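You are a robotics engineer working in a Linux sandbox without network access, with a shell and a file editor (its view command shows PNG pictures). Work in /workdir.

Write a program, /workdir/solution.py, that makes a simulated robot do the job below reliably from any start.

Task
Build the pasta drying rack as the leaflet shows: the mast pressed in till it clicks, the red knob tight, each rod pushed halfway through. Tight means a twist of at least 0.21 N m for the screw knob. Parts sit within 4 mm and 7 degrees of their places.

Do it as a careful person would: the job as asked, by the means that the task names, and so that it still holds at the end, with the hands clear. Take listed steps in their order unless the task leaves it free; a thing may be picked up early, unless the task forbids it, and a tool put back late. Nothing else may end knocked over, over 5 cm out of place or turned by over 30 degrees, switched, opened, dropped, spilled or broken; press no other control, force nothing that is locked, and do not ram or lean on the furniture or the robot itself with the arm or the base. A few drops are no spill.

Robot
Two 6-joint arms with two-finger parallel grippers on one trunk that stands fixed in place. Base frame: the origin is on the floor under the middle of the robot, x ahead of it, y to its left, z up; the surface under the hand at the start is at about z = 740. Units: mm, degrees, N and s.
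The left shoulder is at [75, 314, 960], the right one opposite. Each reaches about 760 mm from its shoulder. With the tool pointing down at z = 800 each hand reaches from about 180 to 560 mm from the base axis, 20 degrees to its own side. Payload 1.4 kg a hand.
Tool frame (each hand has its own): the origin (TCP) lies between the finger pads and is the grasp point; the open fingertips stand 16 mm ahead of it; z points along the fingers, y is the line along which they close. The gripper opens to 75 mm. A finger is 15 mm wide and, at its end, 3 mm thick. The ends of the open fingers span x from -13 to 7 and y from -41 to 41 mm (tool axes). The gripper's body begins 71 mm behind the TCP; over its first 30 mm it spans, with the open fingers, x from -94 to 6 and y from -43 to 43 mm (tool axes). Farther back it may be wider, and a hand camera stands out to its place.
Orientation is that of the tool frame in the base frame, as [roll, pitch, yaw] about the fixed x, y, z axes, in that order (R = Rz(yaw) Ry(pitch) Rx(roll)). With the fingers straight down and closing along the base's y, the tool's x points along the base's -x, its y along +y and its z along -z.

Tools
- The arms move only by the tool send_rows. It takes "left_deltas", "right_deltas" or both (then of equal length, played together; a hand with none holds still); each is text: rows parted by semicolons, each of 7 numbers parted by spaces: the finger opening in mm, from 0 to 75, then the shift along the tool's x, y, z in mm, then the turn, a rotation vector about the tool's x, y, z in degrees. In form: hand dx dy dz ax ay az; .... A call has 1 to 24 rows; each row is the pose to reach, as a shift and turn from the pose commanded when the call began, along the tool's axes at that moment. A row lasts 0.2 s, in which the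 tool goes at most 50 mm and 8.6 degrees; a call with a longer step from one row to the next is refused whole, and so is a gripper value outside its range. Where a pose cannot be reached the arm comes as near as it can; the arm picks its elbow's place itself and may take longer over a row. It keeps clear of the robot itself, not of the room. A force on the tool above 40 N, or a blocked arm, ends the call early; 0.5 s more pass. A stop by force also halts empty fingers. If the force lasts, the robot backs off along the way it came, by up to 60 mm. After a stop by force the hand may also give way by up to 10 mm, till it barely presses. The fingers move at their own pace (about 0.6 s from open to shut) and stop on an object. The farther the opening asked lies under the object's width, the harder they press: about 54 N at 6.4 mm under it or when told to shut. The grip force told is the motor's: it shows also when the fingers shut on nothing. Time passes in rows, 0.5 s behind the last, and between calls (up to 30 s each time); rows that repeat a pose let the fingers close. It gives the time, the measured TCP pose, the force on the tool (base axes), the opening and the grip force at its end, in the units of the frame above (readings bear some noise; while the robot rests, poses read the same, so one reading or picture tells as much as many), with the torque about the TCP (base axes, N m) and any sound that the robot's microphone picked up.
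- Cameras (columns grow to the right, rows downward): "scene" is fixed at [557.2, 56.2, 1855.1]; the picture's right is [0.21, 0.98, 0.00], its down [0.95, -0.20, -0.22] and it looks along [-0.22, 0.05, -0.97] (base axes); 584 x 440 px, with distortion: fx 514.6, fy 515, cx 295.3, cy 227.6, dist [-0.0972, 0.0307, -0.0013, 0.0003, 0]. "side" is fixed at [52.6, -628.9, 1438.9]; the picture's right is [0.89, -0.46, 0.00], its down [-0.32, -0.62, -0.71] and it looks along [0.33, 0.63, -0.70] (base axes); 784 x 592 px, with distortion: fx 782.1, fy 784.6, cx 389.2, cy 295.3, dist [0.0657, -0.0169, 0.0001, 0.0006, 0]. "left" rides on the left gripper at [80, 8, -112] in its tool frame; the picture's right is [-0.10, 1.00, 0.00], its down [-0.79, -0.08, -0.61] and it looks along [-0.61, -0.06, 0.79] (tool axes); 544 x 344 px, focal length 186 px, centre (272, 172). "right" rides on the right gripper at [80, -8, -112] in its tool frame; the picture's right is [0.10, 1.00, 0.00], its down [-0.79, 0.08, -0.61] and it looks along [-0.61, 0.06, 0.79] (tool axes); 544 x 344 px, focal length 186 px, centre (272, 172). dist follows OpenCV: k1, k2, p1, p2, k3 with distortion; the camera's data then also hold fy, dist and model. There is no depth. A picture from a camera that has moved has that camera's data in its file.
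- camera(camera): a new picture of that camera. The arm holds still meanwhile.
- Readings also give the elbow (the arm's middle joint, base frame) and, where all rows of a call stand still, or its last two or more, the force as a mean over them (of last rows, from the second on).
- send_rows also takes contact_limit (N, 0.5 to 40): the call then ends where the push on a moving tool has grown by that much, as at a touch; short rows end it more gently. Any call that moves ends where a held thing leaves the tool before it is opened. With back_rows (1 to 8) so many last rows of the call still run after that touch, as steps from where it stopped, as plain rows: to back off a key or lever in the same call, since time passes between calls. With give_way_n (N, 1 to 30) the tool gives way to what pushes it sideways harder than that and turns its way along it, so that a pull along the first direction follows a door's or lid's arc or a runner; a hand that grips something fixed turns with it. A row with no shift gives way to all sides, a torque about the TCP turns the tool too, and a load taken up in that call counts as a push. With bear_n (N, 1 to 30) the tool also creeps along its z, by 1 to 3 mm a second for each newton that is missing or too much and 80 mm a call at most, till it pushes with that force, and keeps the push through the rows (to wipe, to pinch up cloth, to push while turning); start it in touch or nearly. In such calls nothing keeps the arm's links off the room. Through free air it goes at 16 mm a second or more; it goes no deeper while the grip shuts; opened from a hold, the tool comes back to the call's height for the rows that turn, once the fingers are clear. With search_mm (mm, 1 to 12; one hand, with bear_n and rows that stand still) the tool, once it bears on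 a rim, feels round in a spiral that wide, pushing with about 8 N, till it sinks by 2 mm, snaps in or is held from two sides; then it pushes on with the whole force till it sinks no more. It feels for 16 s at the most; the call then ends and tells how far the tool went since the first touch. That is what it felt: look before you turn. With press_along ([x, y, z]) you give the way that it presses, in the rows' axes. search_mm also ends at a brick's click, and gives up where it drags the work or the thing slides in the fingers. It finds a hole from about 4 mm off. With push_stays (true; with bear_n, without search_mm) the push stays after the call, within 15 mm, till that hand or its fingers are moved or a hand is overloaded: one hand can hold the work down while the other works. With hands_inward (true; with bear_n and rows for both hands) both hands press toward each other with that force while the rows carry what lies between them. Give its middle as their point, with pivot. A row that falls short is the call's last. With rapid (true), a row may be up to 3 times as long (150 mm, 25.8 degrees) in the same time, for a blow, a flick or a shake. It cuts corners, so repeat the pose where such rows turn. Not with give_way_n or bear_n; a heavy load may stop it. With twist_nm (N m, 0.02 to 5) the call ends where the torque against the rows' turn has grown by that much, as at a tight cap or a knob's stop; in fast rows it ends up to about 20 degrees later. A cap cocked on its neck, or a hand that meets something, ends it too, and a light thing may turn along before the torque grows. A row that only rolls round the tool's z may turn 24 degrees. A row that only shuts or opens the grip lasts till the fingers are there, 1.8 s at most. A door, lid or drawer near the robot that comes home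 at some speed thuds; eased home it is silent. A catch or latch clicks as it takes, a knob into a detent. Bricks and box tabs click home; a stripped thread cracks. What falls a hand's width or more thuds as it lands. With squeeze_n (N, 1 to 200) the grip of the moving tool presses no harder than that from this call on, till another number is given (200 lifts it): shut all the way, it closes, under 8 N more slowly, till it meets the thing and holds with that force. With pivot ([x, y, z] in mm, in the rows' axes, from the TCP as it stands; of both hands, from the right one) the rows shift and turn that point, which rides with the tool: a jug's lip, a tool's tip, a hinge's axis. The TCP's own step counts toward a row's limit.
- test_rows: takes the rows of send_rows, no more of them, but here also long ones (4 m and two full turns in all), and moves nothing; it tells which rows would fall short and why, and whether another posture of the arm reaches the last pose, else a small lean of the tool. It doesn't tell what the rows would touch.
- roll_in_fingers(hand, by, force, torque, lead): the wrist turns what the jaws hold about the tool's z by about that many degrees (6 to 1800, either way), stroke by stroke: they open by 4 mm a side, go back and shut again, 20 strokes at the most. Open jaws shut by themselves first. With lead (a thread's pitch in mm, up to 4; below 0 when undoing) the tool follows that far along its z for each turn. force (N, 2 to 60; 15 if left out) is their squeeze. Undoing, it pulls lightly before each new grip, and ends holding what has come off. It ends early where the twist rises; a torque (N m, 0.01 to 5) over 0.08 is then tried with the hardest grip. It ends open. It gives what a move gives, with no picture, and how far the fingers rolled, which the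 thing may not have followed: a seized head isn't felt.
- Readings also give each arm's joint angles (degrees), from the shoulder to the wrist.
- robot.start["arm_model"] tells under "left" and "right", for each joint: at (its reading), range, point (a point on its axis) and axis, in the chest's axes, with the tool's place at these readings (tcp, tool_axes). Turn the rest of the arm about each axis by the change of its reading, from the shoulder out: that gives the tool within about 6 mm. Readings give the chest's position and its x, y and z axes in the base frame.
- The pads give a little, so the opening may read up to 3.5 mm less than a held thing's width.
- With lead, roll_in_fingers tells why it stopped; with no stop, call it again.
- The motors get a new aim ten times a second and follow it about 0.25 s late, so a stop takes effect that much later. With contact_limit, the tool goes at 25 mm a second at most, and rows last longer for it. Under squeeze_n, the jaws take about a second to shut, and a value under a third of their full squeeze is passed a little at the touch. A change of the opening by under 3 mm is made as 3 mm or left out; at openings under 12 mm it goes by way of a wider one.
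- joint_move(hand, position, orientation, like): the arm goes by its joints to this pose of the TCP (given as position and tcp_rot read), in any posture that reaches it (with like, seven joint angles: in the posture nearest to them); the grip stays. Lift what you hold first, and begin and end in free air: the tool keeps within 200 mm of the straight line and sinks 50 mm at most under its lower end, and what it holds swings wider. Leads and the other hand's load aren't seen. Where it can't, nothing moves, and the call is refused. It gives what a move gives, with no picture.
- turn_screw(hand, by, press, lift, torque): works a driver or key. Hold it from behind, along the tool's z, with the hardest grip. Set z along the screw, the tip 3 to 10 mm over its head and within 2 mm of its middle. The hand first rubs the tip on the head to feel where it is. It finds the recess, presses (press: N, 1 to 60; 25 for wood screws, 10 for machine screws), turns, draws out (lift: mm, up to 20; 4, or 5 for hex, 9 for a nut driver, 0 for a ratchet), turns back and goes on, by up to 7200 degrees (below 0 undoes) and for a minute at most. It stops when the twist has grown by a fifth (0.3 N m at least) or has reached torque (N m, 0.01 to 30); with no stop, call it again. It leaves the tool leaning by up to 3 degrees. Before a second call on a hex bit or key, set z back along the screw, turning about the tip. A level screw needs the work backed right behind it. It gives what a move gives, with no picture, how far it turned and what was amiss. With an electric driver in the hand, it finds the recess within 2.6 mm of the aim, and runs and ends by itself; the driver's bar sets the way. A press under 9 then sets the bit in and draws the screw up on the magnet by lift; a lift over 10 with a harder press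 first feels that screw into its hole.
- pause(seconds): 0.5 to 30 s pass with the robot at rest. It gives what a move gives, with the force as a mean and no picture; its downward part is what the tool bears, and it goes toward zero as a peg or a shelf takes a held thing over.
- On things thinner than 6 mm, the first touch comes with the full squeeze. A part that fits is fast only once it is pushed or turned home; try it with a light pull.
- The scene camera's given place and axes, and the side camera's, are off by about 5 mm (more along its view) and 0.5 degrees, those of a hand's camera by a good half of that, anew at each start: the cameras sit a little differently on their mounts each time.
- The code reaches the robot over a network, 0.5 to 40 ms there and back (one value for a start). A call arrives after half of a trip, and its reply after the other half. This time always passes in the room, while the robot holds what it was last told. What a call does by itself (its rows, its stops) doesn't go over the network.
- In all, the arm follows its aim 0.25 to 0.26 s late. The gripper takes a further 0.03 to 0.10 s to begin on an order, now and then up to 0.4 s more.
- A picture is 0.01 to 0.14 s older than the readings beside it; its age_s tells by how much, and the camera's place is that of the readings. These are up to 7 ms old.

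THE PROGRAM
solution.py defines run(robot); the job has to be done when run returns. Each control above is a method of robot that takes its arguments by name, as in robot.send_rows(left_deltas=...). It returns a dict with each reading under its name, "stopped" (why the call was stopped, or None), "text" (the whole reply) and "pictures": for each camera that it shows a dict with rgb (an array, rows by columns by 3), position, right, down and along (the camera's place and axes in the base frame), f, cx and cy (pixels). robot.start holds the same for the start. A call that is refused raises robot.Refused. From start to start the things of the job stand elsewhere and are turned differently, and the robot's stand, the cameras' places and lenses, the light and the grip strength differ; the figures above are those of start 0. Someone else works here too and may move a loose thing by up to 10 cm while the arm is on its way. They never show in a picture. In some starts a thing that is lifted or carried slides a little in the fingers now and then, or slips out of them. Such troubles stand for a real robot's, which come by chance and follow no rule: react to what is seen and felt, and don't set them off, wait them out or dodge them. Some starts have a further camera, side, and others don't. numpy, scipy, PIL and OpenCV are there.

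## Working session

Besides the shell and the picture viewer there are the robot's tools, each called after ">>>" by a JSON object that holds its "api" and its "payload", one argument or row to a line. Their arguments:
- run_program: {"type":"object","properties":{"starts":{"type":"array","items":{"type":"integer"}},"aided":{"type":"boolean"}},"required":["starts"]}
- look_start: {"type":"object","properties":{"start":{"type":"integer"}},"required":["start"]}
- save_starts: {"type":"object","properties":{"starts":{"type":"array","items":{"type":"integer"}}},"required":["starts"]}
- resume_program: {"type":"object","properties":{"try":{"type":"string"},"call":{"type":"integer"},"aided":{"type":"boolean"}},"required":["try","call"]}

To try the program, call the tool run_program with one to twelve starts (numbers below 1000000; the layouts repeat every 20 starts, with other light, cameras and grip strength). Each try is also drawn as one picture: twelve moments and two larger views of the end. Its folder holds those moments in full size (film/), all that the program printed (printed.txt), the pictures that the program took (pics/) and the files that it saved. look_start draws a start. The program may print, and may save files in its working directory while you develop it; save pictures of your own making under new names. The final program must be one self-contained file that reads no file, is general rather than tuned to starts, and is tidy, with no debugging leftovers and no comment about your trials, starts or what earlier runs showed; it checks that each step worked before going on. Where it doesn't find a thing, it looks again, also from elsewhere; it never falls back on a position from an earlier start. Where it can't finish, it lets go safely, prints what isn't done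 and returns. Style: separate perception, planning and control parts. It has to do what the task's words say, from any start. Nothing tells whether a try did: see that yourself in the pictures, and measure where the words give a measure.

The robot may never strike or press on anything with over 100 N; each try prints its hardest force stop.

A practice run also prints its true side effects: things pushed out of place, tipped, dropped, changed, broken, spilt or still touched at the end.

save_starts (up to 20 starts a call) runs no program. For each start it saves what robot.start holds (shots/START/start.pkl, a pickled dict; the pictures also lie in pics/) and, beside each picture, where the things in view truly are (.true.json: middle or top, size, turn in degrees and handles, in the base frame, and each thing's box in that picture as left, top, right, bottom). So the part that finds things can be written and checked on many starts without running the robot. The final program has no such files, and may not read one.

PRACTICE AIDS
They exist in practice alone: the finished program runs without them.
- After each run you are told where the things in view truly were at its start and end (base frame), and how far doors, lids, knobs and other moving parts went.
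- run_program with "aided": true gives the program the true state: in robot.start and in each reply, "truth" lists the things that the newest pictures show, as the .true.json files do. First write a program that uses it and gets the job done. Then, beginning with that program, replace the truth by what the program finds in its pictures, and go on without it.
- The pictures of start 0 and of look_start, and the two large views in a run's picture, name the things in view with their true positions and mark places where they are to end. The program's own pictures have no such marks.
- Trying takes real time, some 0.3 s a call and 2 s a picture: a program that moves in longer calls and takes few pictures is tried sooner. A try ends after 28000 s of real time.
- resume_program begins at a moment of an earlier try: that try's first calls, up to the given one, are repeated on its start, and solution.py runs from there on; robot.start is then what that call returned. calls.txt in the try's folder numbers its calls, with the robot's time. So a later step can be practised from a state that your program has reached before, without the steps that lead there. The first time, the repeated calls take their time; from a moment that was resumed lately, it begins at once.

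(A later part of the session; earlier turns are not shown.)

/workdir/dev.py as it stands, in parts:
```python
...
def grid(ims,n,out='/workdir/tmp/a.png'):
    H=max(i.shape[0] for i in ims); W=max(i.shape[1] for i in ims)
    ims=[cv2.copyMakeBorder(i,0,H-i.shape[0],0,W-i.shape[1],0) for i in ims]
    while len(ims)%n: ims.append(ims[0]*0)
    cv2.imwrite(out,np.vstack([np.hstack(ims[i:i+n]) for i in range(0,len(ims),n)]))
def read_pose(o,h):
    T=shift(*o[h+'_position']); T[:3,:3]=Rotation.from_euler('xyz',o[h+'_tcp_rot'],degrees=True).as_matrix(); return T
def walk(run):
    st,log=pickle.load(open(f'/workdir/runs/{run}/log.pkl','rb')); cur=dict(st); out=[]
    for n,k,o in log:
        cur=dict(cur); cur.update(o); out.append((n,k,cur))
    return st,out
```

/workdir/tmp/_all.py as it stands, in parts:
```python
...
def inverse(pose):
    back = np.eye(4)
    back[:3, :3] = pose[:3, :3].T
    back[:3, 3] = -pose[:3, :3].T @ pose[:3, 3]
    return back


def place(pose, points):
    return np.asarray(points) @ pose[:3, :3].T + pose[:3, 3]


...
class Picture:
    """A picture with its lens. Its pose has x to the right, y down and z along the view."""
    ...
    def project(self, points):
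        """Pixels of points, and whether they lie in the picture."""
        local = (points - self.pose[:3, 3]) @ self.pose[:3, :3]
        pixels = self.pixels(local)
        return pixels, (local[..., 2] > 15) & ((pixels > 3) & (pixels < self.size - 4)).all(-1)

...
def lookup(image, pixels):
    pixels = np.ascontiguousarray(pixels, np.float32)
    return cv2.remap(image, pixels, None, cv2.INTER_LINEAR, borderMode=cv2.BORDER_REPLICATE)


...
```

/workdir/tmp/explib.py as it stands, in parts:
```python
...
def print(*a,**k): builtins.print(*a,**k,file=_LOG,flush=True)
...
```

```bash
cd /workdir; cat src/a_geometry.py src/b_parts.py
```

```text
"""Builds the pasta drying rack with two soft arms, guided by the hand cameras."""
import itertools

import cv2
import numpy as np
from scipy.spatial import ConvexHull
from scipy.spatial.transform import Rotation

cv2.setNumThreads(1)

# =====================================================================================
# Geometry: poses are 4 x 4 matrices, lengths are mm and angles degrees
# =====================================================================================

EX, EY, EZ = np.eye(3)


def unit(v):
    v = np.asarray(v, float)
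    return v / (np.linalg.norm(v, axis=-1, keepdims=True) + 1e-12)


def cross(a, b):
    a, b = np.asarray(a), np.asarray(b)
    return np.stack([a[..., 1] * b[..., 2] - a[..., 2] * b[..., 1], a[..., 2] * b[..., 0] - a[..., 0] * b[..., 2],
                     a[..., 0] * b[..., 1] - a[..., 1] * b[..., 0]], -1)


def shift(x=0.0, y=0.0, z=0.0):
    pose = np.eye(4)
    pose[:3, 3] = x, y, z
    return pose


def turn(rotvec):
    """The pose that turns by a rotation vector."""
    x, y, z = np.radians(rotvec)
    angle = np.sqrt(x * x + y * y + z * z) + 1e-12
    k = np.array([[0, -z, y], [z, 0, -x], [-y, x, 0]]) / angle
    pose = np.eye(4)
    pose[:3, :3] += np.sin(angle) * k + (1 - np.cos(angle)) * k @ k
    return pose


def rot_x(angle):
    return turn((angle, 0, 0))


def rot_y(angle):
    return turn((0, angle, 0))


def rot_z(angle):
    return turn((0, 0, angle))


def frame(origin, x, y, z):
    pose = np.eye(4)
    pose[:3] = np.column_stack([x, y, z, origin])
    return pose


def inverse(pose):
    back = np.eye(4)
    back[:3, :3] = pose[:3, :3].T
    back[:3, 3] = -pose[:3, :3].T @ pose[:3, 3]
    return back


def place(pose, points):
    return np.asarray(points) @ pose[:3, :3].T + pose[:3, 3]


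def rotvec_of(pose):
    return Rotation.from_matrix(pose[:3, :3]).as_rotvec(degrees=True)


def difference(a, b):
    """Shift and turn (base axes, about the pose's own origin) that take pose b to pose a."""
    return np.r_[a[:3, 3] - b[:3, 3], rotvec_of(a[:3, :3] @ b[:3, :3].T)]


def nudged(pose, step):
    moved = pose.copy()
    moved[:3, :3] = turn(step[3:])[:3, :3] @ pose[:3, :3]
    moved[:3, 3] += step[:3]
    return moved


def blend(a, b, share):
    return nudged(a, difference(b, a) * share)


def heading(vector):
    return np.degrees(np.arctan2(vector[1], vector[0]))


def wrapped(angle, period=360.0):
    return (angle + period / 2) % period - period / 2


def angle_between(a, b):
    return np.degrees(np.arccos(np.clip(unit(a) @ unit(b), -1, 1)))


class Solid:
    """A convex solid, as corner points and as face planes."""

    def __init__(self, corners):
        self.corners = np.asarray(corners, float)
        self.planes = np.unique(np.round(ConvexHull(self.corners).equations, 5), axis=0)
        self.middle = (self.corners.min(0) + self.corners.max(0)) / 2
        self.radius = np.linalg.norm(self.corners - self.middle, axis=1).max()

    def clearance(self, points):
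        """About how far points lie outside (below 0: inside)."""
        return (points @ self.planes[:, :3].T + self.planes[:, 3]).max(-1)

    def entry(self, eye, points, grow=0.0):
        """The share of the way from eye to each point at which the solid begins (inf: never)."""
        height = self.planes[:, :3] @ eye + self.planes[:, 3] - grow
        slope = (points - eye) @ self.planes[:, :3].T
        share = -height / np.where(np.abs(slope) < 1e-9, 1e-9, slope)
        first = np.where(slope <= -1e-9, share, -np.inf).max(1)
        last = np.where(slope > -1e-9, share, np.inf).min(1)
        return np.where((first < last) & (last > 0), first, np.inf)


def box(x, y, z):
    return Solid(list(itertools.product(x, y, z)))


def drum(radius, z, sides=12, x=0.0):
    ring = np.radians(np.arange(sides) * 360 / sides)
    return Solid([(x + radius * np.cos(a), radius * np.sin(a), h) for a in ring for h in z])


# =====================================================================================
# The parts: each has its origin in the middle of its bottom face and z along its axis
# =====================================================================================

WOOD, BROWN, RED, MARBLE, STEEL, BLACK, MAT = range(7)
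TABLE_Z = 740.0


class Shape:
    """Solids, for hiding and for clearance, and edge samples, for fitting to pictures.

    A sample is a point on the core line of a rounded edge, with the line's direction, the rounding's
    radius and the normals of the two faces that meet. The limb of a cylinder has side = 1 or -1.
    """

    def __init__(self, material):
        self.material = material
        self.solids = []
        self._rows = []

    def _sample(self, point, along, radius, face_a, face_b, side=0, inner=False, material=None):
        self._rows.append([*point, *along, *face_a, *face_b, radius, side, inner,
                           self.material if material is None else material])

    def add_box(self, x, y, z, rounding=0.5, spacing=3.0, top=True, bottom=True):
        self.solids.append(box(x, y, z))
        span = np.array([x, y, z], float)
        for k in range(3):
            i, j = (k + 1) % 3, (k + 2) % 3
            length = span[k, 1] - span[k, 0] - 4
            count = int(np.clip(length / spacing, 2, 24))
            for end_i, end_j in itertools.product((0, 1), repeat=2):
                a, b = np.eye(3)[i] * (2 * end_i - 1), np.eye(3)[j] * (2 * end_j - 1)
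                if (a[2] + b[2] > 0 and not top) or (a[2] + b[2] < 0 and not bottom):
                    continue
                for n in range(count):
                    point = np.zeros(3)
                    point[[i, j, k]] = span[i, end_i], span[j, end_j], span[k, 0] + 2 + length * (n + 0.5) / count
                    self._sample(point - rounding * (a + b), np.eye(3)[k], rounding, a, b)
        return self

    def add_drum(self, radius, z, rounding=0.6, count=32, spacing=3.0, top=True, bottom=True, material=None):
        self.solids.append(drum(radius, z))
        steps = int(np.clip((z[1] - z[0] - 3) / spacing, 1, 50))
        for n, side in itertools.product(range(steps), (1, -1)):
            height = z[0] + 1.5 + (z[1] - z[0] - 3) * (n + 0.5) / steps
            self._sample((0, 0, height), EZ, radius, EX, EX, side, material=material)
        for height, up, wanted in ((z[0], -EZ, bottom), (z[1], EZ, top)):
            for a in np.radians(np.arange(count) * 360 / count) if wanted else ():
                out = np.array([np.cos(a), np.sin(a), 0])
                self._sample(out * (radius - rounding) + EZ * height - up * rounding, cross(EZ, out), rounding, out, up,
                             material=material)
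        return self

    def add_square_hole(self, width, height, up):
        for out, n in itertools.product((EX, EY, -EX, -EY), np.linspace(-0.32, 0.32, 4)):
            along = cross(EZ, out)
            self._sample((out / 2 + along * n) * width + EZ * height, along, 0, up, -out, inner=True)
        return self

    def add_round_hole(self, middle, radius, normal, count=12):
        u = unit(cross(normal, (0.6, 0.0, 0.8)))
        for a in np.radians(np.arange(count) * 360 / count):
            out = u * np.cos(a) + cross(normal, u) * np.sin(a)
            self._sample(np.asarray(middle) + out * radius, cross(normal, out), 0, normal, -out, inner=True)
        return self

    def done(self):
        rows = np.array(self._rows, float).reshape(-1, 16)
        self.point, self.along, self.face_a, self.face_b = (rows[:, k:k + 3] for k in (0, 3, 6, 9))
        self.radius, self.side = rows[:, 12], rows[:, 13]
        self.inner, self.materials = rows[:, 14] > 0, rows[:, 15].astype(int)
        self.corners = np.vstack([solid.corners for solid in self.solids])
        self.middle = (self.corners.min(0) + self.corners.max(0)) / 2
        self.size = np.ptp(self.corners, axis=0)
        return self


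def both(half):
    return -half, half


BLOCK_HEIGHT, SPACER_HEIGHT, COLLAR_HEIGHT, KNOB_HEIGHT, FOOT_HEIGHT = 24.0, 26.0, 9.0, 26.0, 30.0
BLOCK_LENGTH = {"short block": 84.0, "medium block": 112.0, "long block": 140.0}
TENON, SHOULDER, SHAFT_TOP, MAST_LENGTH = 22.0, 172.0, 295.0, 317.0
ROD_LENGTH, ROD_HOLE_INSET = 260.0, 14.0


def block_shape(length):
    shape = Shape(WOOD).add_box(both(length / 2), both(18), (0, BLOCK_HEIGHT))
    shape.add_square_hole(17.5, BLOCK_HEIGHT, EZ).add_square_hole(17.5, 0, -EZ)
    for end, side in itertools.product((1, -1), repeat=2):
        shape.add_round_hole((end * (length / 2 - ROD_HOLE_INSET), side * 18, BLOCK_HEIGHT / 2), 5.7, side * EY)
    return shape.done()


SHAPES = {name: block_shape(length) for name, length in BLOCK_LENGTH.items()}
SHAPES.update({
    "foot": Shape(MARBLE).add_box(both(70), both(70), (0, FOOT_HEIGHT), 1.5).add_square_hole(23, FOOT_HEIGHT, EZ).done(),
    "mast": Shape(WOOD).add_box(both(10), both(10), (0, TENON), top=False)
    .add_box(both(14), both(14), (TENON, SHOULDER)).add_box(both(8), both(8), (SHOULDER, SHAFT_TOP), bottom=False)
    .add_drum(3.3, (SHAFT_TOP, MAST_LENGTH), count=8, bottom=False, material=STEEL).done(),
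    "spacer": Shape(BROWN).add_box(both(14), both(14), (0, SPACER_HEIGHT))
    .add_square_hole(17.5, SPACER_HEIGHT, EZ).add_square_hole(17.5, 0, -EZ).done(),
    "collar": Shape(BROWN).add_drum(20, (0, COLLAR_HEIGHT), count=40)
    .add_round_hole((0, 0, COLLAR_HEIGHT), 4.4, EZ).add_round_hole((0, 0, 0), 4.4, -EZ).done(),
    "knob": Shape(RED).add_drum(11, (0, 7), top=False).add_drum(16, (7, 21))
    .add_drum(14, (21, KNOB_HEIGHT), bottom=False).done(),
    "rod": Shape(WOOD).add_drum(5, (0, ROD_LENGTH), 1.0, count=10).done(),
})


class Body:
    """A shape at a pose."""

    def __init__(self, kind, pose, shape=None):
        self.kind, self.pose = kind, pose
        self.shape = shape or SHAPES[kind]

    @property
    def middle(self):
        return place(self.pose, self.shape.middle)

    def at(self, pose):
        return Body(self.kind, pose, self.shape)
```

```bash
cd /workdir; cat src/d_vision.py dev.py
```

```text
# =====================================================================================
# Perception: pictures, edges and the fitting of poses to them
# =====================================================================================

MAT_TINT = np.array([-0.185, 0.185])


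def ramp(value, low, high):
    return np.clip((value - low) / (high - low), 0, 1)


def tints(rgb):
    """Log ratios red/green and green/blue, and log brightness."""
    logs = np.log(cv2.GaussianBlur(rgb, (0, 0), 0.7) + 4)
    return logs[..., 0] - logs[..., 1], logs[..., 1] - logs[..., 2], logs.mean(-1)


def colour_cast(rgb):
    """A camera's colour cast, taken from the green table top."""
    red, yellow, light = tints(np.asarray(rgb, np.float32))
    green = (yellow - red > 0.26) & (red < -0.06) & (yellow < 0.4) & (light > 3.8)
    return np.median([red[green], yellow[green]], axis=1) - MAT_TINT if green.sum() > 2000 else np.zeros(2)


class Picture:
    """A picture with its lens. Its pose has x to the right, y down and z along the view."""

    def __init__(self, camera, data, cast=(0.0, 0.0)):
        self.camera = camera
        axes = Rotation.from_matrix(np.column_stack([data["right"], data["down"], data["along"]])).as_matrix()
        self.given = frame(data["position"], *axes.T)
        self.pose = self.given.copy()
        self.focal = np.array([data["f"], data.get("fy", data["f"])], float)
        self.centre = np.array([data["cx"], data["cy"]], float) - 0.5
        self.dist = np.asarray(data.get("dist", np.zeros(5)), float)
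        self.rgb = np.asarray(data["rgb"], np.float32)
        self.size = np.array(self.rgb.shape[1::-1])
        red, yellow, self.light = tints(self.rgb)
        self.red, self.yellow = red - np.float32(cast[0]), yellow - np.float32(cast[1])
        self.screens = []
        self._maps = {}

    def likeness(self, material, blur=0.0):
        """Per pixel, from 0 to 1: how much it looks like the material."""
        if (material, blur) not in self._maps:
            red, yellow, light = self.red, self.yellow, self.light
            if blur:
                like = cv2.GaussianBlur(self.likeness(material), (0, 0), blur)
            elif material == WOOD:
                like = (ramp(red, -0.03, 0.05) * ramp(red + yellow, 0.2, 0.33) * ramp(red - 0.25 * yellow, 0.2, 0.13)
                        * ramp(light, 2.9, 3.4))
            elif material == BROWN:
                like = (ramp(red, 0.04, 0.18) * ramp(red - 0.25 * yellow + 0.12 * (4.2 - light), 0.06, 0.15)
                        * ramp(red - yellow, 0.42, 0.25) * ramp(light, 5.0, 4.7))
            elif material == RED:
                like = ramp(red - 0.6 * yellow, 0.15, 0.4)
            elif material == MARBLE:
                like = ramp(yellow - red, 0.27, 0.15) * ramp(red + yellow, 0.33, 0.2) * ramp(light, 4.1, 4.6)
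            elif material == BLACK:
                like = ramp(np.hypot(red, yellow), 0.2, 0.1) * ramp(light, 4.75, 4.4)
            elif material == MAT:
                like = ramp(red, -0.04, -0.11) * ramp(yellow - red, 0.12, 0.24)
            else:
                like = np.full(red.shape, 0.5)
            self._maps[material, blur] = like.astype(np.float32)
        return self._maps[material, blur]

    def pixels(self, local):
        xy = local[..., :2] / np.maximum(local[..., 2:], 1e-3)
        if self.dist.any():
            k1, k2, p1, p2, k3 = self.dist
            x, y = np.clip(xy[..., 0], -3, 3), np.clip(xy[..., 1], -3, 3)
            r2 = x * x + y * y
            s = np.minimum(r2, 1.2)
            gain = 1 + s * (k1 + s * (k2 + s * k3))
            xy = np.stack([x * gain + 2 * p1 * x * y + p2 * (r2 + 2 * x * x),
                           y * gain + p1 * (r2 + 2 * y * y) + 2 * p2 * x * y], -1)
        return np.clip(xy * self.focal + self.centre, -3e3, 3e3)

    def project(self, points):
        """Pixels of points, and whether they lie in the picture."""
        local = (points - self.pose[:3, 3]) @ self.pose[:3, :3]
        pixels = self.pixels(local)
        return pixels, (local[..., 2] > 15) & ((pixels > 3) & (pixels < self.size - 4)).all(-1)

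    def slopes(self, points):
        """Pixels of points, and their change for a millimetre along each base axis."""
        pixels = self.project(points[:, None] + np.vstack([np.zeros(3), np.eye(3) * 0.01]))[0]
        return pixels[:, 0], (pixels[:, 1:] - pixels[:, :1]) * 100

    def rays(self, pixels):
        lens = np.array([[self.focal[0], 0, self.centre[0]], [0, self.focal[1], self.centre[1]], [0, 0, 1]])
        xy = cv2.undistortPoints(np.asarray(pixels, float).reshape(-1, 1, 2), lens, self.dist).reshape(-1, 2)
        return np.column_stack([xy, np.ones(len(xy))]) @ self.pose[:3, :3].T

    def on_plane(self, pixels, height):
        rays = self.rays(pixels)
        return self.pose[:3, 3] + rays * ((height - self.pose[2, 3]) / np.minimum(rays[:, 2:], -1e-3))


def lookup(image, pixels):
    pixels = np.ascontiguousarray(pixels, np.float32)
    return cv2.remap(image, pixels, None, cv2.INTER_LINEAR, borderMode=cv2.BORDER_REPLICATE)


def hidden(eye, points, bodies, grow=-0.6):
    """Which points some body hides from the eye."""
    covered = np.zeros(len(points), bool)
    if not len(points):
        return covered
    ways = points - eye
    lengths = (ways * ways).sum(1)
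    for body in bodies:
        for solid in body.shape.solids:
            to_middle = place(body.pose, solid.middle) - eye
            along = ways @ to_middle
            share = np.clip(along / lengths, 0, 1)
            miss = share * (share * lengths - 2 * along) + to_middle @ to_middle
            near = np.flatnonzero((miss < (solid.radius + abs(grow)) ** 2) & ~covered)
            if len(near):
                back = inverse(body.pose)
                covered[near] = solid.entry(place(back, eye), place(back, points[near]), grow) < 1
    return covered


class Edges:
    """The edge samples of some bodies that a picture should show, and the edges that it does show near them."""

    def __init__(self, picture, bodies, others=()):
        self.picture, self.bodies = picture, list(bodies)
        columns = [np.concatenate(c) for c in zip(*(self._facing(k, body) for k, body in enumerate(self.bodies)))]
        eye = picture.pose[:3, 3]
        keep = ~hidden(eye, columns[0], self.bodies + [b for b in others if b not in self.bodies])
        keep[keep] = ~hidden(eye, columns[0][keep], picture.screens, 1.5)
        points, self.local, along, out, self.outline, self.inner, self.material, self.owner = (c[keep] for c in columns)
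        self.pixels, slopes = picture.slopes(points)
        tangent = unit(np.einsum("nk,nkd->nd", along, slopes))
        self.normal = tangent[:, ::-1] * (1, -1)
        self.normal *= np.sign(np.einsum("nk,nkd,nd->n", out, slopes, self.normal))[:, None]

    def _facing(self, number, body):
        shape, axes = body.shape, body.pose[:3, :3]
        to_eye = unit(place(inverse(body.pose), self.picture.pose[:3, 3]) - shape.point)
        front_a, front_b = (to_eye * shape.face_a).sum(1), (to_eye * shape.face_b).sum(1)
        lesser, greater = np.minimum(front_a, front_b), np.maximum(front_a, front_b)
        corner, limb = unit(shape.face_a + shape.face_b), shape.side != 0
        out = unit(cross(shape.along, to_eye))
        out *= np.where(limb, shape.side, np.sign((out * corner).sum(1) + 1e-9))[:, None]
        crease = ~limb & ~shape.inner & (lesser > 0.15)
        outline = limb | (~shape.inner & (lesser < 0.02) & (greater > 0.02))
        local = shape.point + np.where(crease[:, None], corner, out) * shape.radius[:, None]
        points = place(body.pose, local)
        use = (crease | outline | (shape.inner & (front_a > 0.3))) & (np.abs((to_eye * shape.along).sum(1)) < 0.97)
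        use &= self.picture.project(points)[1]
        return (points[use], local[use], shape.along[use] @ axes.T, out[use] @ axes.T, outline[use], shape.inner[use],
                shape.materials[use], np.full(use.sum(), number))

    def __len__(self):
        return len(self.owner)

    def points(self):
        poses = np.array([body.pose for body in self.bodies])[self.owner]
        return np.einsum("nij,nj->ni", poses[:, :3, :3], self.local) + poses[:, :3, 3]

    def likeness(self, pixels, blur=0.0, chosen=slice(None)):
        """How much the picture looks like each sample's material at pixels[sample, :]."""
        like, materials = np.zeros(pixels.shape[:2], np.float32), self.material[chosen]
        for material in np.unique(materials):
            like[materials == material] = lookup(self.picture.likeness(material, blur), pixels[materials == material])
        return like

    def search(self, reach):
        """Notes the three likeliest edges within reach of each sample: their offsets and their merits."""
        steps = np.arange(-reach - 2.5, reach + 2.6, 0.5)
        line = self.pixels[:, None] + steps[:, None] * self.normal[:, None]
        aside = (self.normal[:, ::-1] * (0.8, -0.8))[:, None]
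        colour = sum(lookup(self.picture.rgb, line + k * aside) for k in (-1, 0, 1)) / 3
        change = colour[:, 2:] + np.roll(colour, -1, 1)[:, 2:] * 0.5 - colour[:, :-2] - np.roll(colour, 1, 1)[:, :-2] * 0.5
        grey = change.mean(-1, keepdims=True)
        strength = np.sqrt(grey[..., 0] ** 2 + 1.5 * ((change - grey) ** 2).sum(-1))
        like = self.likeness(line)
        before, here, after = strength[:, 3:-5], strength[:, 4:-4], strength[:, 5:-3]
        inside, outside = np.maximum(like[:, 2:-8], like[:, :-10]), np.minimum(like[:, 8:-2], like[:, 10:])
        fitting = np.where(self.outline[:, None], (0.08 + inside) * (1.08 - 0.75 * outside),
                           np.where(self.inner[:, None], 0.4 * inside, 0.5 * np.minimum(inside, outside)))
        fitting[self.material == STEEL] = 0.5
        contrast = here / (0.12 * colour.mean(-1)[:, 5:-5] + 6)
        merit = np.where((here >= before) & (here > after), fitting * contrast ** 2 / (1 + contrast ** 2), 0)
        offset = steps[5:-5] + 0.25 * (after - before) / np.maximum(2 * here - before - after, 1e-3)
        best = np.argsort(-merit, axis=1)[:, :3]
        self.merit = np.take_along_axis(merit, best, 1)
        self.found = np.where(self.merit > 0, np.take_along_axis(offset, best, 1), 0)

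    def misses(self, spread):
        """Per sample: its distance in pixels from its edge, the trust in that, and the distance's slope."""
        points = self.points()
        pixels, slopes = self.picture.slopes(points)
        gaps = ((pixels - self.pixels) * self.normal).sum(1)[:, None] - self.found
        odds = self.merit * np.exp(-0.5 * (gaps / spread) ** 2)
        total = odds.sum(1) + 1e-9
        trust = total / (total + 0.12) * (odds * self.merit).sum(1) / total
        return (odds * gaps).sum(1) / total, trust, np.einsum("nkd,nd->nk", slopes, self.normal), points


class Node:
    """Things that move as one in a fit, with a prior for the frame that they ride on."""

    def __init__(self, members, pivot, sigma, mean=None):
        self.members, self.pose = list(members), pivot.copy()
        self.offsets = [inverse(pivot) @ member.pose for member in self.members]
        self.mean = self.pose.copy() if mean is None else mean
        sigma = np.asarray(sigma, float)
        self.covariance = np.diag(sigma ** 2) if sigma.ndim == 1 else sigma
        self.information = np.linalg.inv(self.covariance)

    def move(self, step):
        self.pose = nudged(self.pose, step)
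        for member, offset in zip(self.members, self.offsets):
            member.pose = self.pose @ offset

    def lever(self, points):
        """How points riding on the node move with its step: one 3 x 6 matrix each."""
        arms = np.radians(points - self.pose[:3, 3])
        return np.concatenate([np.broadcast_to(np.eye(3), (len(arms), 3, 3)),
                               cross(np.eye(3)[None], arms[:, None]).transpose(0, 2, 1)], 2)


class Fit:
    """Moves cameras and bodies till the bodies' edges lie on those in the pictures."""

    EDGE_SIGMA = 0.7

    def __init__(self, pictures, bodies, others=()):
        self.pictures, self.bodies, self.others = list(pictures), list(bodies), list(others)
        self.nodes, self.ties, self.edges = [], [], []

    def free(self, members, pivot, sigma, mean=None):
        self.nodes.append(Node(members, pivot, sigma, mean))
        return self.nodes[-1]

    def tie(self, carrier, rider, sigma, offset=None):
        """The rider keeps its place on the carrier, within sigma along and about the carrier's axes."""
        offset = inverse(carrier.pose) @ rider.pose if offset is None else offset
        sigma = np.asarray(sigma, float)
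        self.ties.append((carrier, rider, offset, np.diag(sigma ** -2) if sigma.ndim == 1 else np.linalg.inv(sigma)))

    def scatter(self, node, picture, bodies, covariance=None, blurs=(4.0, 2.5, 1.5), draws=400, caution=0.004):
        """A wide, coarse search for one node by the colours on both sides of the outlines."""
        rng = np.random.default_rng(0)
        prior = node.covariance if covariance is None else covariance
        information, spread, gone, sign = np.linalg.inv(prior), prior * 1.5, np.zeros(6), -1 if picture in node.members else 1
        score = 0.0
        for blur in blurs:
            edges = Edges(picture, bodies, self.bodies + self.others)
            chosen = np.flatnonzero(edges.outline & (edges.material != STEEL))
            if len(chosen) < 6:
                return 0.0
            chosen = chosen[np.linspace(0, len(chosen) - 1, min(len(chosen), 160)).astype(int)]
            points = edges.points()[chosen]
            levers, mean = sign * node.lever(points), np.zeros(6)
            local, levers = (points - picture.pose[:3, 3]) @ picture.pose[:3, :3], picture.pose[:3, :3].T @ levers
            across = edges.normal[chosen, None] * (blur + 0.5)
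            for count in (draws, draws // 3):
                steps = mean + rng.standard_normal((count, 6)) @ np.linalg.cholesky(spread).T
                steps[0] = mean
                pixels = picture.pixels(local[:, None] + (levers @ steps.T).transpose(0, 2, 1))
                scores = (edges.likeness(pixels - across, blur, chosen) - edges.likeness(pixels + across, blur, chosen)).mean(0)
                order = np.argsort(caution * np.einsum("ki,ij,kj->k", gone + steps, information, gone + steps) - scores)
                mean, score = steps[order[0]], scores[order[0]]
                offsets = steps[order[:count // 16]] - mean
                spread = 0.75 * offsets.T @ offsets / len(offsets) + 0.12 * spread
            node.move(mean)
            gone += mean
        return score

    def solve(self, reaches=(6, 3, 2)):
        for reach in reaches:
            self.edges = [e for e in (Edges(picture, self.bodies, self.others) for picture in self.pictures) if len(e)]
            for edges in self.edges:
                edges.search(reach)
            for spread in np.geomspace(0.5 * reach, max(0.2 * reach, 0.6), 3):
                self._step(spread)
        return self

    def _step(self, spread):
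        count = 6 * len(self.nodes)
        matrix, pull = np.zeros((count, count)), np.zeros(count)
        slot = {node: slice(6 * k, 6 * k + 6) for k, node in enumerate(self.nodes)}
        for node, s in slot.items():
            matrix[s, s] += node.information
            pull[s] += node.information @ difference(node.mean, node.pose)
        for carrier, rider, offset, information in self.ties:
            axes = np.kron(np.eye(2), carrier.pose[:3, :3].T)
            rows = np.zeros((6, count))
            rows[:, slot[rider]] = np.eye(6)
            rows[:, slot[carrier]] = -np.vstack([carrier.lever(rider.pose[None, :3, 3])[0], np.eye(6)[3:]])
            rows = axes @ rows
            matrix += rows.T @ information @ rows
            pull += rows.T @ information @ axes @ difference(carrier.pose @ offset, rider.pose)
        for edges in self.edges:
            gaps, trust, slopes, points = edges.misses(spread)
            rows = np.zeros((len(edges), count))
            for node, s in slot.items():
                sign = np.array([body in node.members for body in edges.bodies], float)[edges.owner]
                sign -= edges.picture in node.members
                if sign.any():
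                    rows[:, s] = np.hstack([slopes, cross(np.radians(points - node.pose[:3, 3]), slopes)]) * sign[:, None]
            weighted = rows.T * (trust / max(self.EDGE_SIGMA, spread) ** 2)
            matrix += weighted @ rows
            pull -= weighted @ gaps
        self._covariance, self._slot = np.linalg.inv(matrix), slot
        step = self._covariance @ pull
        for node, s in slot.items():
            node.move(step[s])

    def covariance(self, node, relative_to=None):
        rows = np.zeros((6, len(self._covariance)))
        rows[:, self._slot[node]] = np.eye(6)
        if relative_to is not None:
            rows[:, self._slot[relative_to]] = -np.vstack([relative_to.lever(node.pose[None, :3, 3])[0], np.eye(6)[3:]])
        return rows @ self._covariance @ rows.T

    def support(self, bodies=None, picture=None):
        """The share of the outline samples that lie on a fitting edge, and how many such samples there are."""
        hits = total = 0
        for edges in self.edges:
            if picture is None or edges.picture is picture:
                mine = np.array([bodies is None or body in bodies for body in edges.bodies])[edges.owner]
                mine &= edges.outline & (edges.material != STEEL)
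                hits, total = hits + (edges.misses(0.7)[1][mine] > 0.1).sum(), total + mine.sum()
        return hits / max(total, 1), int(total)
import glob,pickle,json,sys,os
import numpy as np
np.set_printoptions(precision=2,suppress=True,linewidth=220)
def load(upto='z'):
    src=''.join(open(f).read() for f in sorted(glob.glob('/workdir/src/[a-y]_*.py')) if os.path.basename(f)[0]<=upto)
    g={}; open('/workdir/tmp/_all.py','w').write(src); exec(compile(src,'/workdir/tmp/_all.py','exec'),g); return g
G=load(); globals().update({k:v for k,v in G.items() if not k.startswith('__')})
NAMES={'marble foot':'foot','rack mast':'mast','short cross block':'short block','medium cross block':'medium block','long cross block':'long block','square spacer':'spacer','round collar':'collar','screw knob':'knob','drying rod':'rod','rod rest':'rest'}
def truth_bodies(things):
    out=[]
    for t in things:
        k=NAMES.get(t['name'])
        if k not in SHAPES: continue
        P=shift(*t['centre'])@rot_z(t['yaw'])
        if t['tilt']>45: P=P@rot_x(-90)
        out.append(Body(k,P@shift(*-SHAPES[k].middle)))
    return out
def overlay(pic,bodies,scale=3,colour=(0,255,255),img=None,others=()):
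    im=img if img is not None else cv2.resize((255*(pic.rgb/255)**0.75).astype(np.uint8)[:,:,::-1],None,fx=scale,fy=scale,interpolation=cv2.INTER_CUBIC)
    e=Edges(pic,bodies,others)
    for u,o in zip(e.pixels,e.outline):
        cv2.circle(im,tuple(np.round(((u+0.5)*scale-0.5)*16).astype(int)),int(6+3*scale),colour if o else (255,0,255),-1,cv2.LINE_AA,4)
    return im
def grid(ims,n,out='/workdir/tmp/a.png'):
    H=max(i.shape[0] for i in ims); W=max(i.shape[1] for i in ims)
    ims=[cv2.copyMakeBorder(i,0,H-i.shape[0],0,W-i.shape[1],0) for i in ims]
    while len(ims)%n: ims.append(ims[0]*0)
    cv2.imwrite(out,np.vstack([np.hstack(ims[i:i+n]) for i in range(0,len(ims),n)]))
def read_pose(o,h):
    T=shift(*o[h+'_position']); T[:3,:3]=Rotation.from_euler('xyz',o[h+'_tcp_rot'],degrees=True).as_matrix(); return T
def walk(run):
    st,log=pickle.load(open(f'/workdir/runs/{run}/log.pkl','rb')); cur=dict(st); out=[]
    for n,k,o in log:
        cur=dict(cur); cur.update(o); out.append((n,k,cur))
    return st,out
```

```bash
cd /workdir; cat tmp/kinlib.py tmp/explib.py tmp/cal1.py
```

```text
import numpy as np
from scipy.spatial.transform import Rotation as Ro
def rx(a): c,s=np.cos(a),np.sin(a); return np.array([[1,0,0],[0,c,-s],[0,s,c]])
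def ry(a): c,s=np.cos(a),np.sin(a); return np.array([[c,0,s],[0,1,0],[-s,0,c]])
def rz(a): c,s=np.cos(a),np.sin(a); return np.array([[c,-s,0],[s,c,0],[0,0,1]])
D=np.radians
LIM=np.array([[-148,173],[-88,118],[2,175],[-88,88],[-88,88],[-118,118]],float)
L2=np.hypot(60,245); B2=np.arctan2(-60,245)
def ik(h,p,R):
    base=np.array([60,300 if h=='left' else -300,960.])
    W=p-R@np.array([44,0,166.3])-base
    a=np.arctan2(W[1],W[0]); M=rz(-a)@R
    b=-np.arcsin(M[1,2]); phi=np.arctan2(M[0,2],M[2,2])
    if phi<-1.0: phi+=2*np.pi
    N=rx(-b)@ry(-phi)@M; c=np.arctan2(N[1,0],N[0,0])
    r=np.hypot(W[0],W[1])-20-74*np.sin(phi); z=W[2]-74*np.cos(phi)
    ce=(r*r+z*z-264**2-L2**2)/(2*264*L2)
    if abs(ce)>1: return None
    e=np.arccos(ce); q1=np.arctan2(r,z)-np.arctan2(L2*np.sin(e),264+L2*np.cos(e)); q3=e-B2
    return np.degrees([a,q1,q3,phi-q1-q3,b,c])
def margin(q):
    if q is None: return -99
    m=np.minimum(q-LIM[:,0],LIM[:,1]-q); m[2]=min(m[2],q[2]-14)
    return m.min()
def tool(az,tilt,roll=0): return rz(D(az))@ry(D(180-tilt))@rz(D(roll))
def fk(h,q,frames=False):
    a,q1,q3,q4,b,c=np.radians(q)
    p=np.array([60,300 if h=='left' else -300,960.]); R=rz(a); P=[p.copy()];A=[np.array([0,0,1.])]
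    p=p+R@[20,0,0]; P.append(p);A.append(R[:,1]); R=R@ry(q1)
    p=p+R@[0,0,264]; P.append(p);A.append(R[:,1]); R=R@ry(q3)
    p=p+R@[-60,0,245]; P.append(p);A.append(R[:,1]); R=R@ry(q4)
    p=p+R@[0,0,74]; P.append(p);A.append(R[:,0]); R=R@rx(b)
    P.append(p);A.append(R[:,2]); R=R@rz(c)
    p=p+R@[44,0,166.3]
    if frames: return p,R,np.array(P),np.array(A)
    return p,R
def jac(h,q):
    p,R,P,A=fk(h,q,True); return np.vstack([np.cross(A,p-P).T/1000,A.T])
def pose(o,h): return np.array(o[h+'_position']),Ro.from_euler('xyz',o[h+'_tcp_rot'],degrees=True).as_matrix()
import numpy as np, pickle, time, os
from scipy.spatial.transform import Rotation as Ro
def rx(a): c,s=np.cos(a),np.sin(a); return np.array([[1,0,0],[0,c,-s],[0,s,c]])
def ry(a): c,s=np.cos(a),np.sin(a); return np.array([[c,0,s],[0,1,0],[-s,0,c]])
def rz(a): c,s=np.cos(a),np.sin(a); return np.array([[c,-s,0],[s,c,0],[0,0,1]])
D=np.radians
def tool(az,tilt,roll=0): return rz(D(az))@ry(D(180-tilt))@rz(D(roll))
np.set_printoptions(precision=2,suppress=True,linewidth=200)
class X:
    def __init__(s,robot):
        s.r=robot; s.st=dict(robot.start); s.grip={'left':75,'right':75}; s.log=[]
    def pose(s,h): return np.array(s.st[h+'_position']),Ro.from_euler('xyz',s.st[h+'_tcp_rot'],degrees=True).as_matrix()
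    def call(s,name,**k):
        t=time.time(); o=getattr(s.r,name)(**k); s.st.update(o); s.log.append((name,k,o)); s.dt=time.time()-t; return o
    def rows(s,h,rows,**k):
        return s.call('send_rows',**{h+'_deltas':';'.join(' '.join('%.2f'%v for v in r) for r in rows)},**k)
    def move(s,h,p,R,g=None,step=35,ang=7,**k):
        if g is not None: s.grip[h]=g
        while True:
            p0,R0=s.pose(h); d=R0.T@(np.array(p)-p0); w=np.degrees(Ro.from_matrix(R0.T@R).as_rotvec())
            n=max(1,int(np.ceil(max(np.linalg.norm(d)/step,np.linalg.norm(w)/ang))))
            o=s.rows(h,[[s.grip[h],*(d*i/n),*(w*i/n)] for i in range(1,min(n,24)+1)],**k)
            if n<=24 or o['stopped']: break
        p0,R0=s.pose(h)
        print(h,'t',o['t'],'err',p0-p,np.degrees(Ro.from_matrix(R0@R.T).as_rotvec()),'F',o[h+'_contact_force'],o[h+'_torque'],o['stopped'],'%.2fs'%s.dt)
        return o
    def cam(s,c):
        o=s.call('camera',camera=c); return o['pictures'][c]
    def save(s): pickle.dump((s.r.start,s.log),open('log.pkl','wb'))
class J:
    """joint-space commands with tracked commanded pose"""
    def __init__(s,x,h):
        s.x=x; s.h=h; s.p,s.R=x.pose(h); s.g=75
    @property
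    def qc(s): return ik(s.h,s.p,s.R)
    @property
    def q(s): return ik(s.h,*s.x.pose(s.h))
    def send(s,qs,**k):
        rows=[]
        for q in qs:
            p,R=fk(s.h,q); rows.append(np.round([s.g,*(s.R.T@(p-s.p)),*Ro.from_matrix(s.R.T@R).as_rotvec(degrees=True)],2))
        o=s.x.rows(s.h,rows,**k); r=rows[-1]
        s.p=s.p+s.R@r[1:4]; s.R=s.R@Ro.from_rotvec(r[4:],degrees=True).as_matrix()
        return o
    def go(s,q,**k):
        while True:
            q0=s.qc; n=max(1,int(np.ceil(np.abs(q-q0).max()/3.5)))
            o=s.send([q0+(q-q0)*i/n for i in range(1,min(n,24)+1)],**k)
            if n<=24: return o
    def show(s,tag=''):
        o=s.x.st; print(tag,'t %.1f'%o['t'],'lag',s.qc-s.q,'q',s.q,'F',o[s.h+'_contact_force'],o['stopped'] or '')
import builtins,traceback
_LOG=open('log.txt','w')
def print(*a,**k): builtins.print(*a,**k,file=_LOG,flush=True)
def run(robot):
    np.set_printoptions(formatter={'float':lambda v:'%6.2f'%v})
    x=X(robot)
    try: main(x)
    except Exception: print(traceback.format_exc())
    x.save()
def brief(o): return ' | '.join(l for l in o['text'].split('\n') if not any(w in l for w in ('right','chest','elbow','joint')))
from dev import *
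sys.path.insert(0,'tmp'); import kin
from scipy.optimize import least_squares
def FK(h,q): p,R=kin.fk(h,q); T=shift(*p); T[:3,:3]=R; return T
def run(D,h,terms,show=False):
    D=[d for d in D if d[0]==h]; Q=[kin.ik(h,*kin.pose(d[1],h)) for d in D]
    def pred(x,q):
        p,R,P,A=kin.fk(h,q,True); T0=FK(h,q)
        com=[(P[1]+P[2])/2,(P[2]+P[3])/2,P[4],P[4]+R[:,2]*80]; m=[1.3,1.0,.8,.7]; first=[1,2,3,5]
        tau=np.array([sum(A[j]@np.cross(c-P[j],[0,0,-9.81*mm])/1000 for c,mm,f in zip(com,m,first) if j<=f) for j in range(6)])
        dq=x[:6]+x[18:24]*tau+x[24:30]*np.radians(q-Q[0])
        T=FK(h,q+dq); b=shift(*P[0]); return b@nudged(np.eye(4),x[12:18])@inverse(b)@T@shift(80,0,-112)@nudged(np.eye(4),x[6:12])@shift(-80,0,112)
    sig=np.r_[[4]*6,[3]*3,[.4]*3,np.array([10,10,10,2,2,2])*(1 if 'b' in terms else 1e-4),np.array([.3,.3,.3,1,1,1])*(1 if 'g' in terms else 1e-4),np.ones(6)*(2 if 's' in terms else 1e-4)]
    def res(x,raw=False):
        r=[difference(d[2],pred(x,q)) for d,q in zip(D,Q)]
        if raw: return np.array(r)
        return np.r_[np.concatenate([np.linalg.solve(np.linalg.cholesky(d[3]+np.diag([.5,.5,.5,.15,.15,.15])**2),e) for d,e in zip(D,r)]),x/sig]
    o=least_squares(res,np.zeros(30),x_scale=sig); r=res(o.x,True)
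    print(h,terms,'cost %.0f'%(2*o.cost),'n',6*len(D),'rms',r.std(0)); print('  dq',o.x[:6],'cam',o.x[6:12],'base',o.x[12:18],'\n  grav',o.x[18:24],'scale',o.x[24:])
    if show: print(r)
if __name__=='__main__':
    D=pickle.load(open('tmp/fit003b.pkl','rb'))
    for t in ('','b','g','bg','s','bgs'): run(D,'left',t,t=='bg')
```

```bash
cd /workdir; cat tmp/e3.py tmp/v2.py; ls runs/006_start0 runs/006_start0/pics | head -80; cat runs/006_start0/log.txt | tail -20
```

```text
def margin_ok(h,p,R): return margin(ik(h,p,R))
def main(x):
    c=x.r.start['pictures']['side']; v=np.array(c['along']); u=np.array(c['right']); w=np.array(c['down'])
    r=J(x,'right'); a=J(x,'left')
    for name,axis,g in (('y',1,75),('x',0,75),('x',0,10),('z',2,75)):
        best=None
        for sg in (1,-1):
            for ang in range(0,360,10):
                for d in (520,560,600):
                    e1=u*np.cos(D(ang))+w*np.sin(D(ang)); R=np.zeros((3,3)); R[:,axis]=sg*v; R[:,(axis+1)%3]=e1; R[:,(axis+2)%3]=np.cross(sg*v,e1)
                    p=np.array(c['position'])+v*d+R@[20,0,90]+u*60
                    q=ik('right',p,R); m=margin(q)
                    if m>3 and p[2]>900 and p[0]>220 and (axis!=2 or sg==-1):
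                        sc=min(m,15)-abs(q[0])*0.05
                        if best is None or sc>best[0]: best=(sc,q,sg,ang,d,p)
        print(name,best)
        if best is None: continue
        r.g=g; r.go(best[1]); r.go(best[1]); x.cam('side')
    r.g=75; r.go(ik('right',np.array([250,-420,1000.]),tool(-20,0)))
    rng=np.random.default_rng(1); n=0
    while n<26:
        p=np.array([rng.uniform(250,520),rng.uniform(-20,400),rng.uniform(880,1090)]); az=np.degrees(np.arctan2(p[1]-300,p[0]-60))
        R=tool(az+rng.uniform(-50,50),rng.uniform(-10,45))@rx(D(rng.uniform(-35,35))); q=ik('left',p,R)
        if margin(q)<6: continue
        a.go(q); x.cam('left'); n+=1
        if n%3==0:
            sg=np.sign(rng.normal(size=6)); a.go(q+3*sg); a.go(q); x.cam('left'); a.go(q-3*sg); a.go(q); x.cam('left')
from dev import *
import time
sys.path.insert(0,'tmp'); import kin
st,log=walk('003_start0')
B=truth_bodies(json.load(open('shots/0/pics/000_scene.true.json'))['things'])
cast={c:colour_cast(p['rgb']) for c,p in st['pictures'].items()}; print(cast)
ims=[];out=[]
for n,k,o in [('camera',{'camera':c},st) for c in ('left','right')]+log:
    if n!='camera' or k['camera'] not in('left','right'): continue
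    h=k['camera']; p=Picture(h,o['pictures'][h],cast[h]); T=read_pose(o,h)
    g=Shape(BLACK); g.solids=[box((-94,6),(-75,75),(-140,-60))]+[Solid([(7,s*37,16),(-8,s*37,16),(7,s*41,16),(-8,s*41,16),(6,s*37,-71),(-75,s*37,-71),(6,s*70,-71),(-75,s*70,-71)]) for s in(1,-1)]
    gb=Body('hand',T.copy(),g); p.screens=[gb]
    t=time.time()
    f=Fit([p],B); nd=f.free([p,gb],T,[8,8,8,3,3,3]); sc=f.scatter(nd,p,B,blurs=(7,4,2.5,1.5),caution=0.001); t1=time.time(); f.solve()
    e=difference(nd.pose,T); q=kin.ik(h,T[:3,3],T[:3,:3]); qt=kin.ik(h,nd.pose[:3,3],nd.pose[:3,:3])
    print(h,'%.2f %.2f'%(t1-t,time.time()-t1),'sc %.2f'%sc,'sup %.2f %d'%f.support(),'err',e,'dq',qt-q)
    ims.append(overlay(p,B,1)); out.append((p.camera,o,nd.pose))
grid(ims[:15],3); pickle.dump(out,open('tmp/fit003.pkl','wb'))
runs/006_start0:
calls.txt
film
film.png
log.pkl
log.txt
pics
printed.txt
solution.py

runs/006_start0/pics:
000_left.json
000_left.png
000_right.json
000_right.png
000_scene.json
000_scene.png
000_side.json
000_side.png
003_side.json
003_side.png
007_side.json
007_side.png
010_side.json
010_side.png
017_left.json
017_left.png
021_left.json
021_left.png
023_left.json
023_left.png
027_left.json
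027_left.png
030_left.json
030_left.png
032_left.json
032_left.png
035_left.json
035_left.png
038_left.json
038_left.png
041_left.json
041_left.png
044_left.json
044_left.png
047_left.json
047_left.png
049_left.json
049_left.png
052_left.json
052_left.png
055_left.json
055_left.png
058_left.json
058_left.png
061_left.json
061_left.png
063_left.json
063_left.png
066_left.json
066_left.png
069_left.json
069_left.png
072_left.json
072_left.png
075_left.json
075_left.png
077_left.json
077_left.png
080_left.json
080_left.png
083_left.json
083_left.png
086_left.json
086_left.png
089_left.json
089_left.png
091_left.json
091_left.png
095_left.json
  File "solution.py", line 127, in main
    sg=np.sign(rng.normal(size=6)); a.go(q+3*sg); a.go(q); x.cam('left'); a.go(q-3*sg); a.go(q); x.cam('left')
                                    ~~~~^^^^^^^^
  File "solution.py", line 87, in go
    o=s.send([q0+(q-q0)*i/n for i in range(1,min(n,24)+1)],**k)
  File "solution.py", line 81, in send
    o=s.x.rows(s.h,rows,**k); r=rows[-1]
  File "solution.py", line 55, in rows
    return s.call('send_rows',**{h+'_deltas':';'.join(' '.join('%.2f'%v for v in r) for r in rows)},**k)
           ~~~~~~^^^^^^^^^^^^^^^^^^^^^^^^^^^^^^^^^^^^^^^^^^^^^^^^^^^^^^^^^^^^^^^^^^^^^^^^^^^^^^^^^^^^^^^
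  File "solution.py", line 53, in call
    t=time.time(); o=getattr(s.r,name)(**k); s.st.update(o); s.log.append((name,k,o)); s.dt=time.time()-t; return o
                     ~~~~~~~~~~~~~~~~~^^^^^
           ~~~~~~~~~~~~^^
Refused: row 1 steps farther than a row can; nothing moved
```

View /workdir/start0/pics/000_side.png

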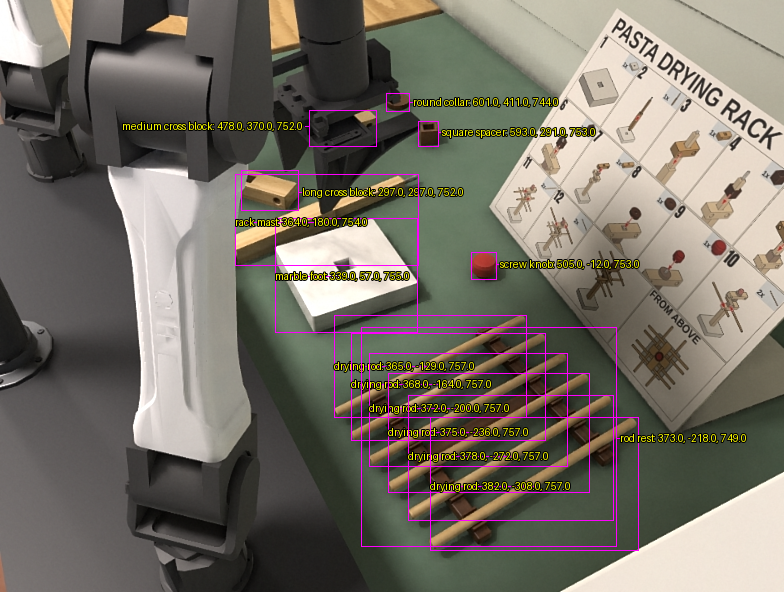

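View /workdir/start0/pics/000_scene.png

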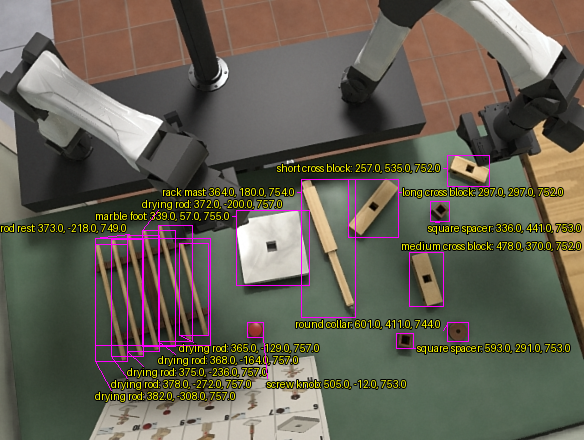

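```bash
cd /workdir; cat > tmp/g1.py <<'EOF'
from dev import *
st,log=walk(sys.argv[1]); ims=[]
for n,k,o in log:
    if n=='camera' and k['camera']=='side':
        p=Picture('side',o['pictures']['side']); T=read_pose(o,'right')
        loc=inverse(T)@p.pose; ax=np.argmax(np.abs(loc[:3,2])); print(loc)
        # rectified view on the plane through the roll axis
        s=3.0
        u=np.arange(-150,120,1/s) if ax==1 else np.arange(-110,110,1/s); v=np.arange(-300,40,1/s); U,V=np.meshgrid(u,v)
        P=np.zeros(U.shape+(3,)); P[...,1-ax]=U; P[...,2]=V
        if ax==0: P[...,0]=-20
        px=p.project(place(T,P))[0]
        im=lookup((255*(p.rgb/255)**0.55).astype(np.uint8)[:,:,::-1].copy(),px)
        for a in range(-140,120,20):
            x=int((a-u[0])*s); cv2.line(im,(x,0),(x,im.shape[0]),(0,200,255) if a else (0,0,255),1); cv2.putText(im,str(a),(x+2,12),0,.4,(0,0,255))
        for a in range(-280,40,20):
            y=int((a-v[0])*s); cv2.line(im,(0,y),(im.shape[1],y),(0,200,255) if a else (0,0,255),1); cv2.putText(im,str(a),(2,y-2),0,.4,(0,0,255))
        ims.append(im)
grid(ims[:2],2)
EOF
./py tmp/g1.py 006_start0
```

```text
[[  -0.87    0.49   -0.01   36.33]
 [  -0.01   -0.01    1.   -521.33]
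 [   0.49    0.87    0.02 -127.47]
 [   0.      0.      0.      1.  ]]
[[  -0.01    0.02    1.   -538.47]
 [   0.19   -0.98    0.02  -23.06]
 [   0.98    0.19    0.   -148.04]
 [   0.      0.      0.      1.  ]]
[[  -0.      0.01    1.   -538.7 ]
 [   0.18   -0.98    0.01  -19.12]
 [   0.98    0.18   -0.   -146.97]
 [   0.      0.      0.      1.  ]]
```

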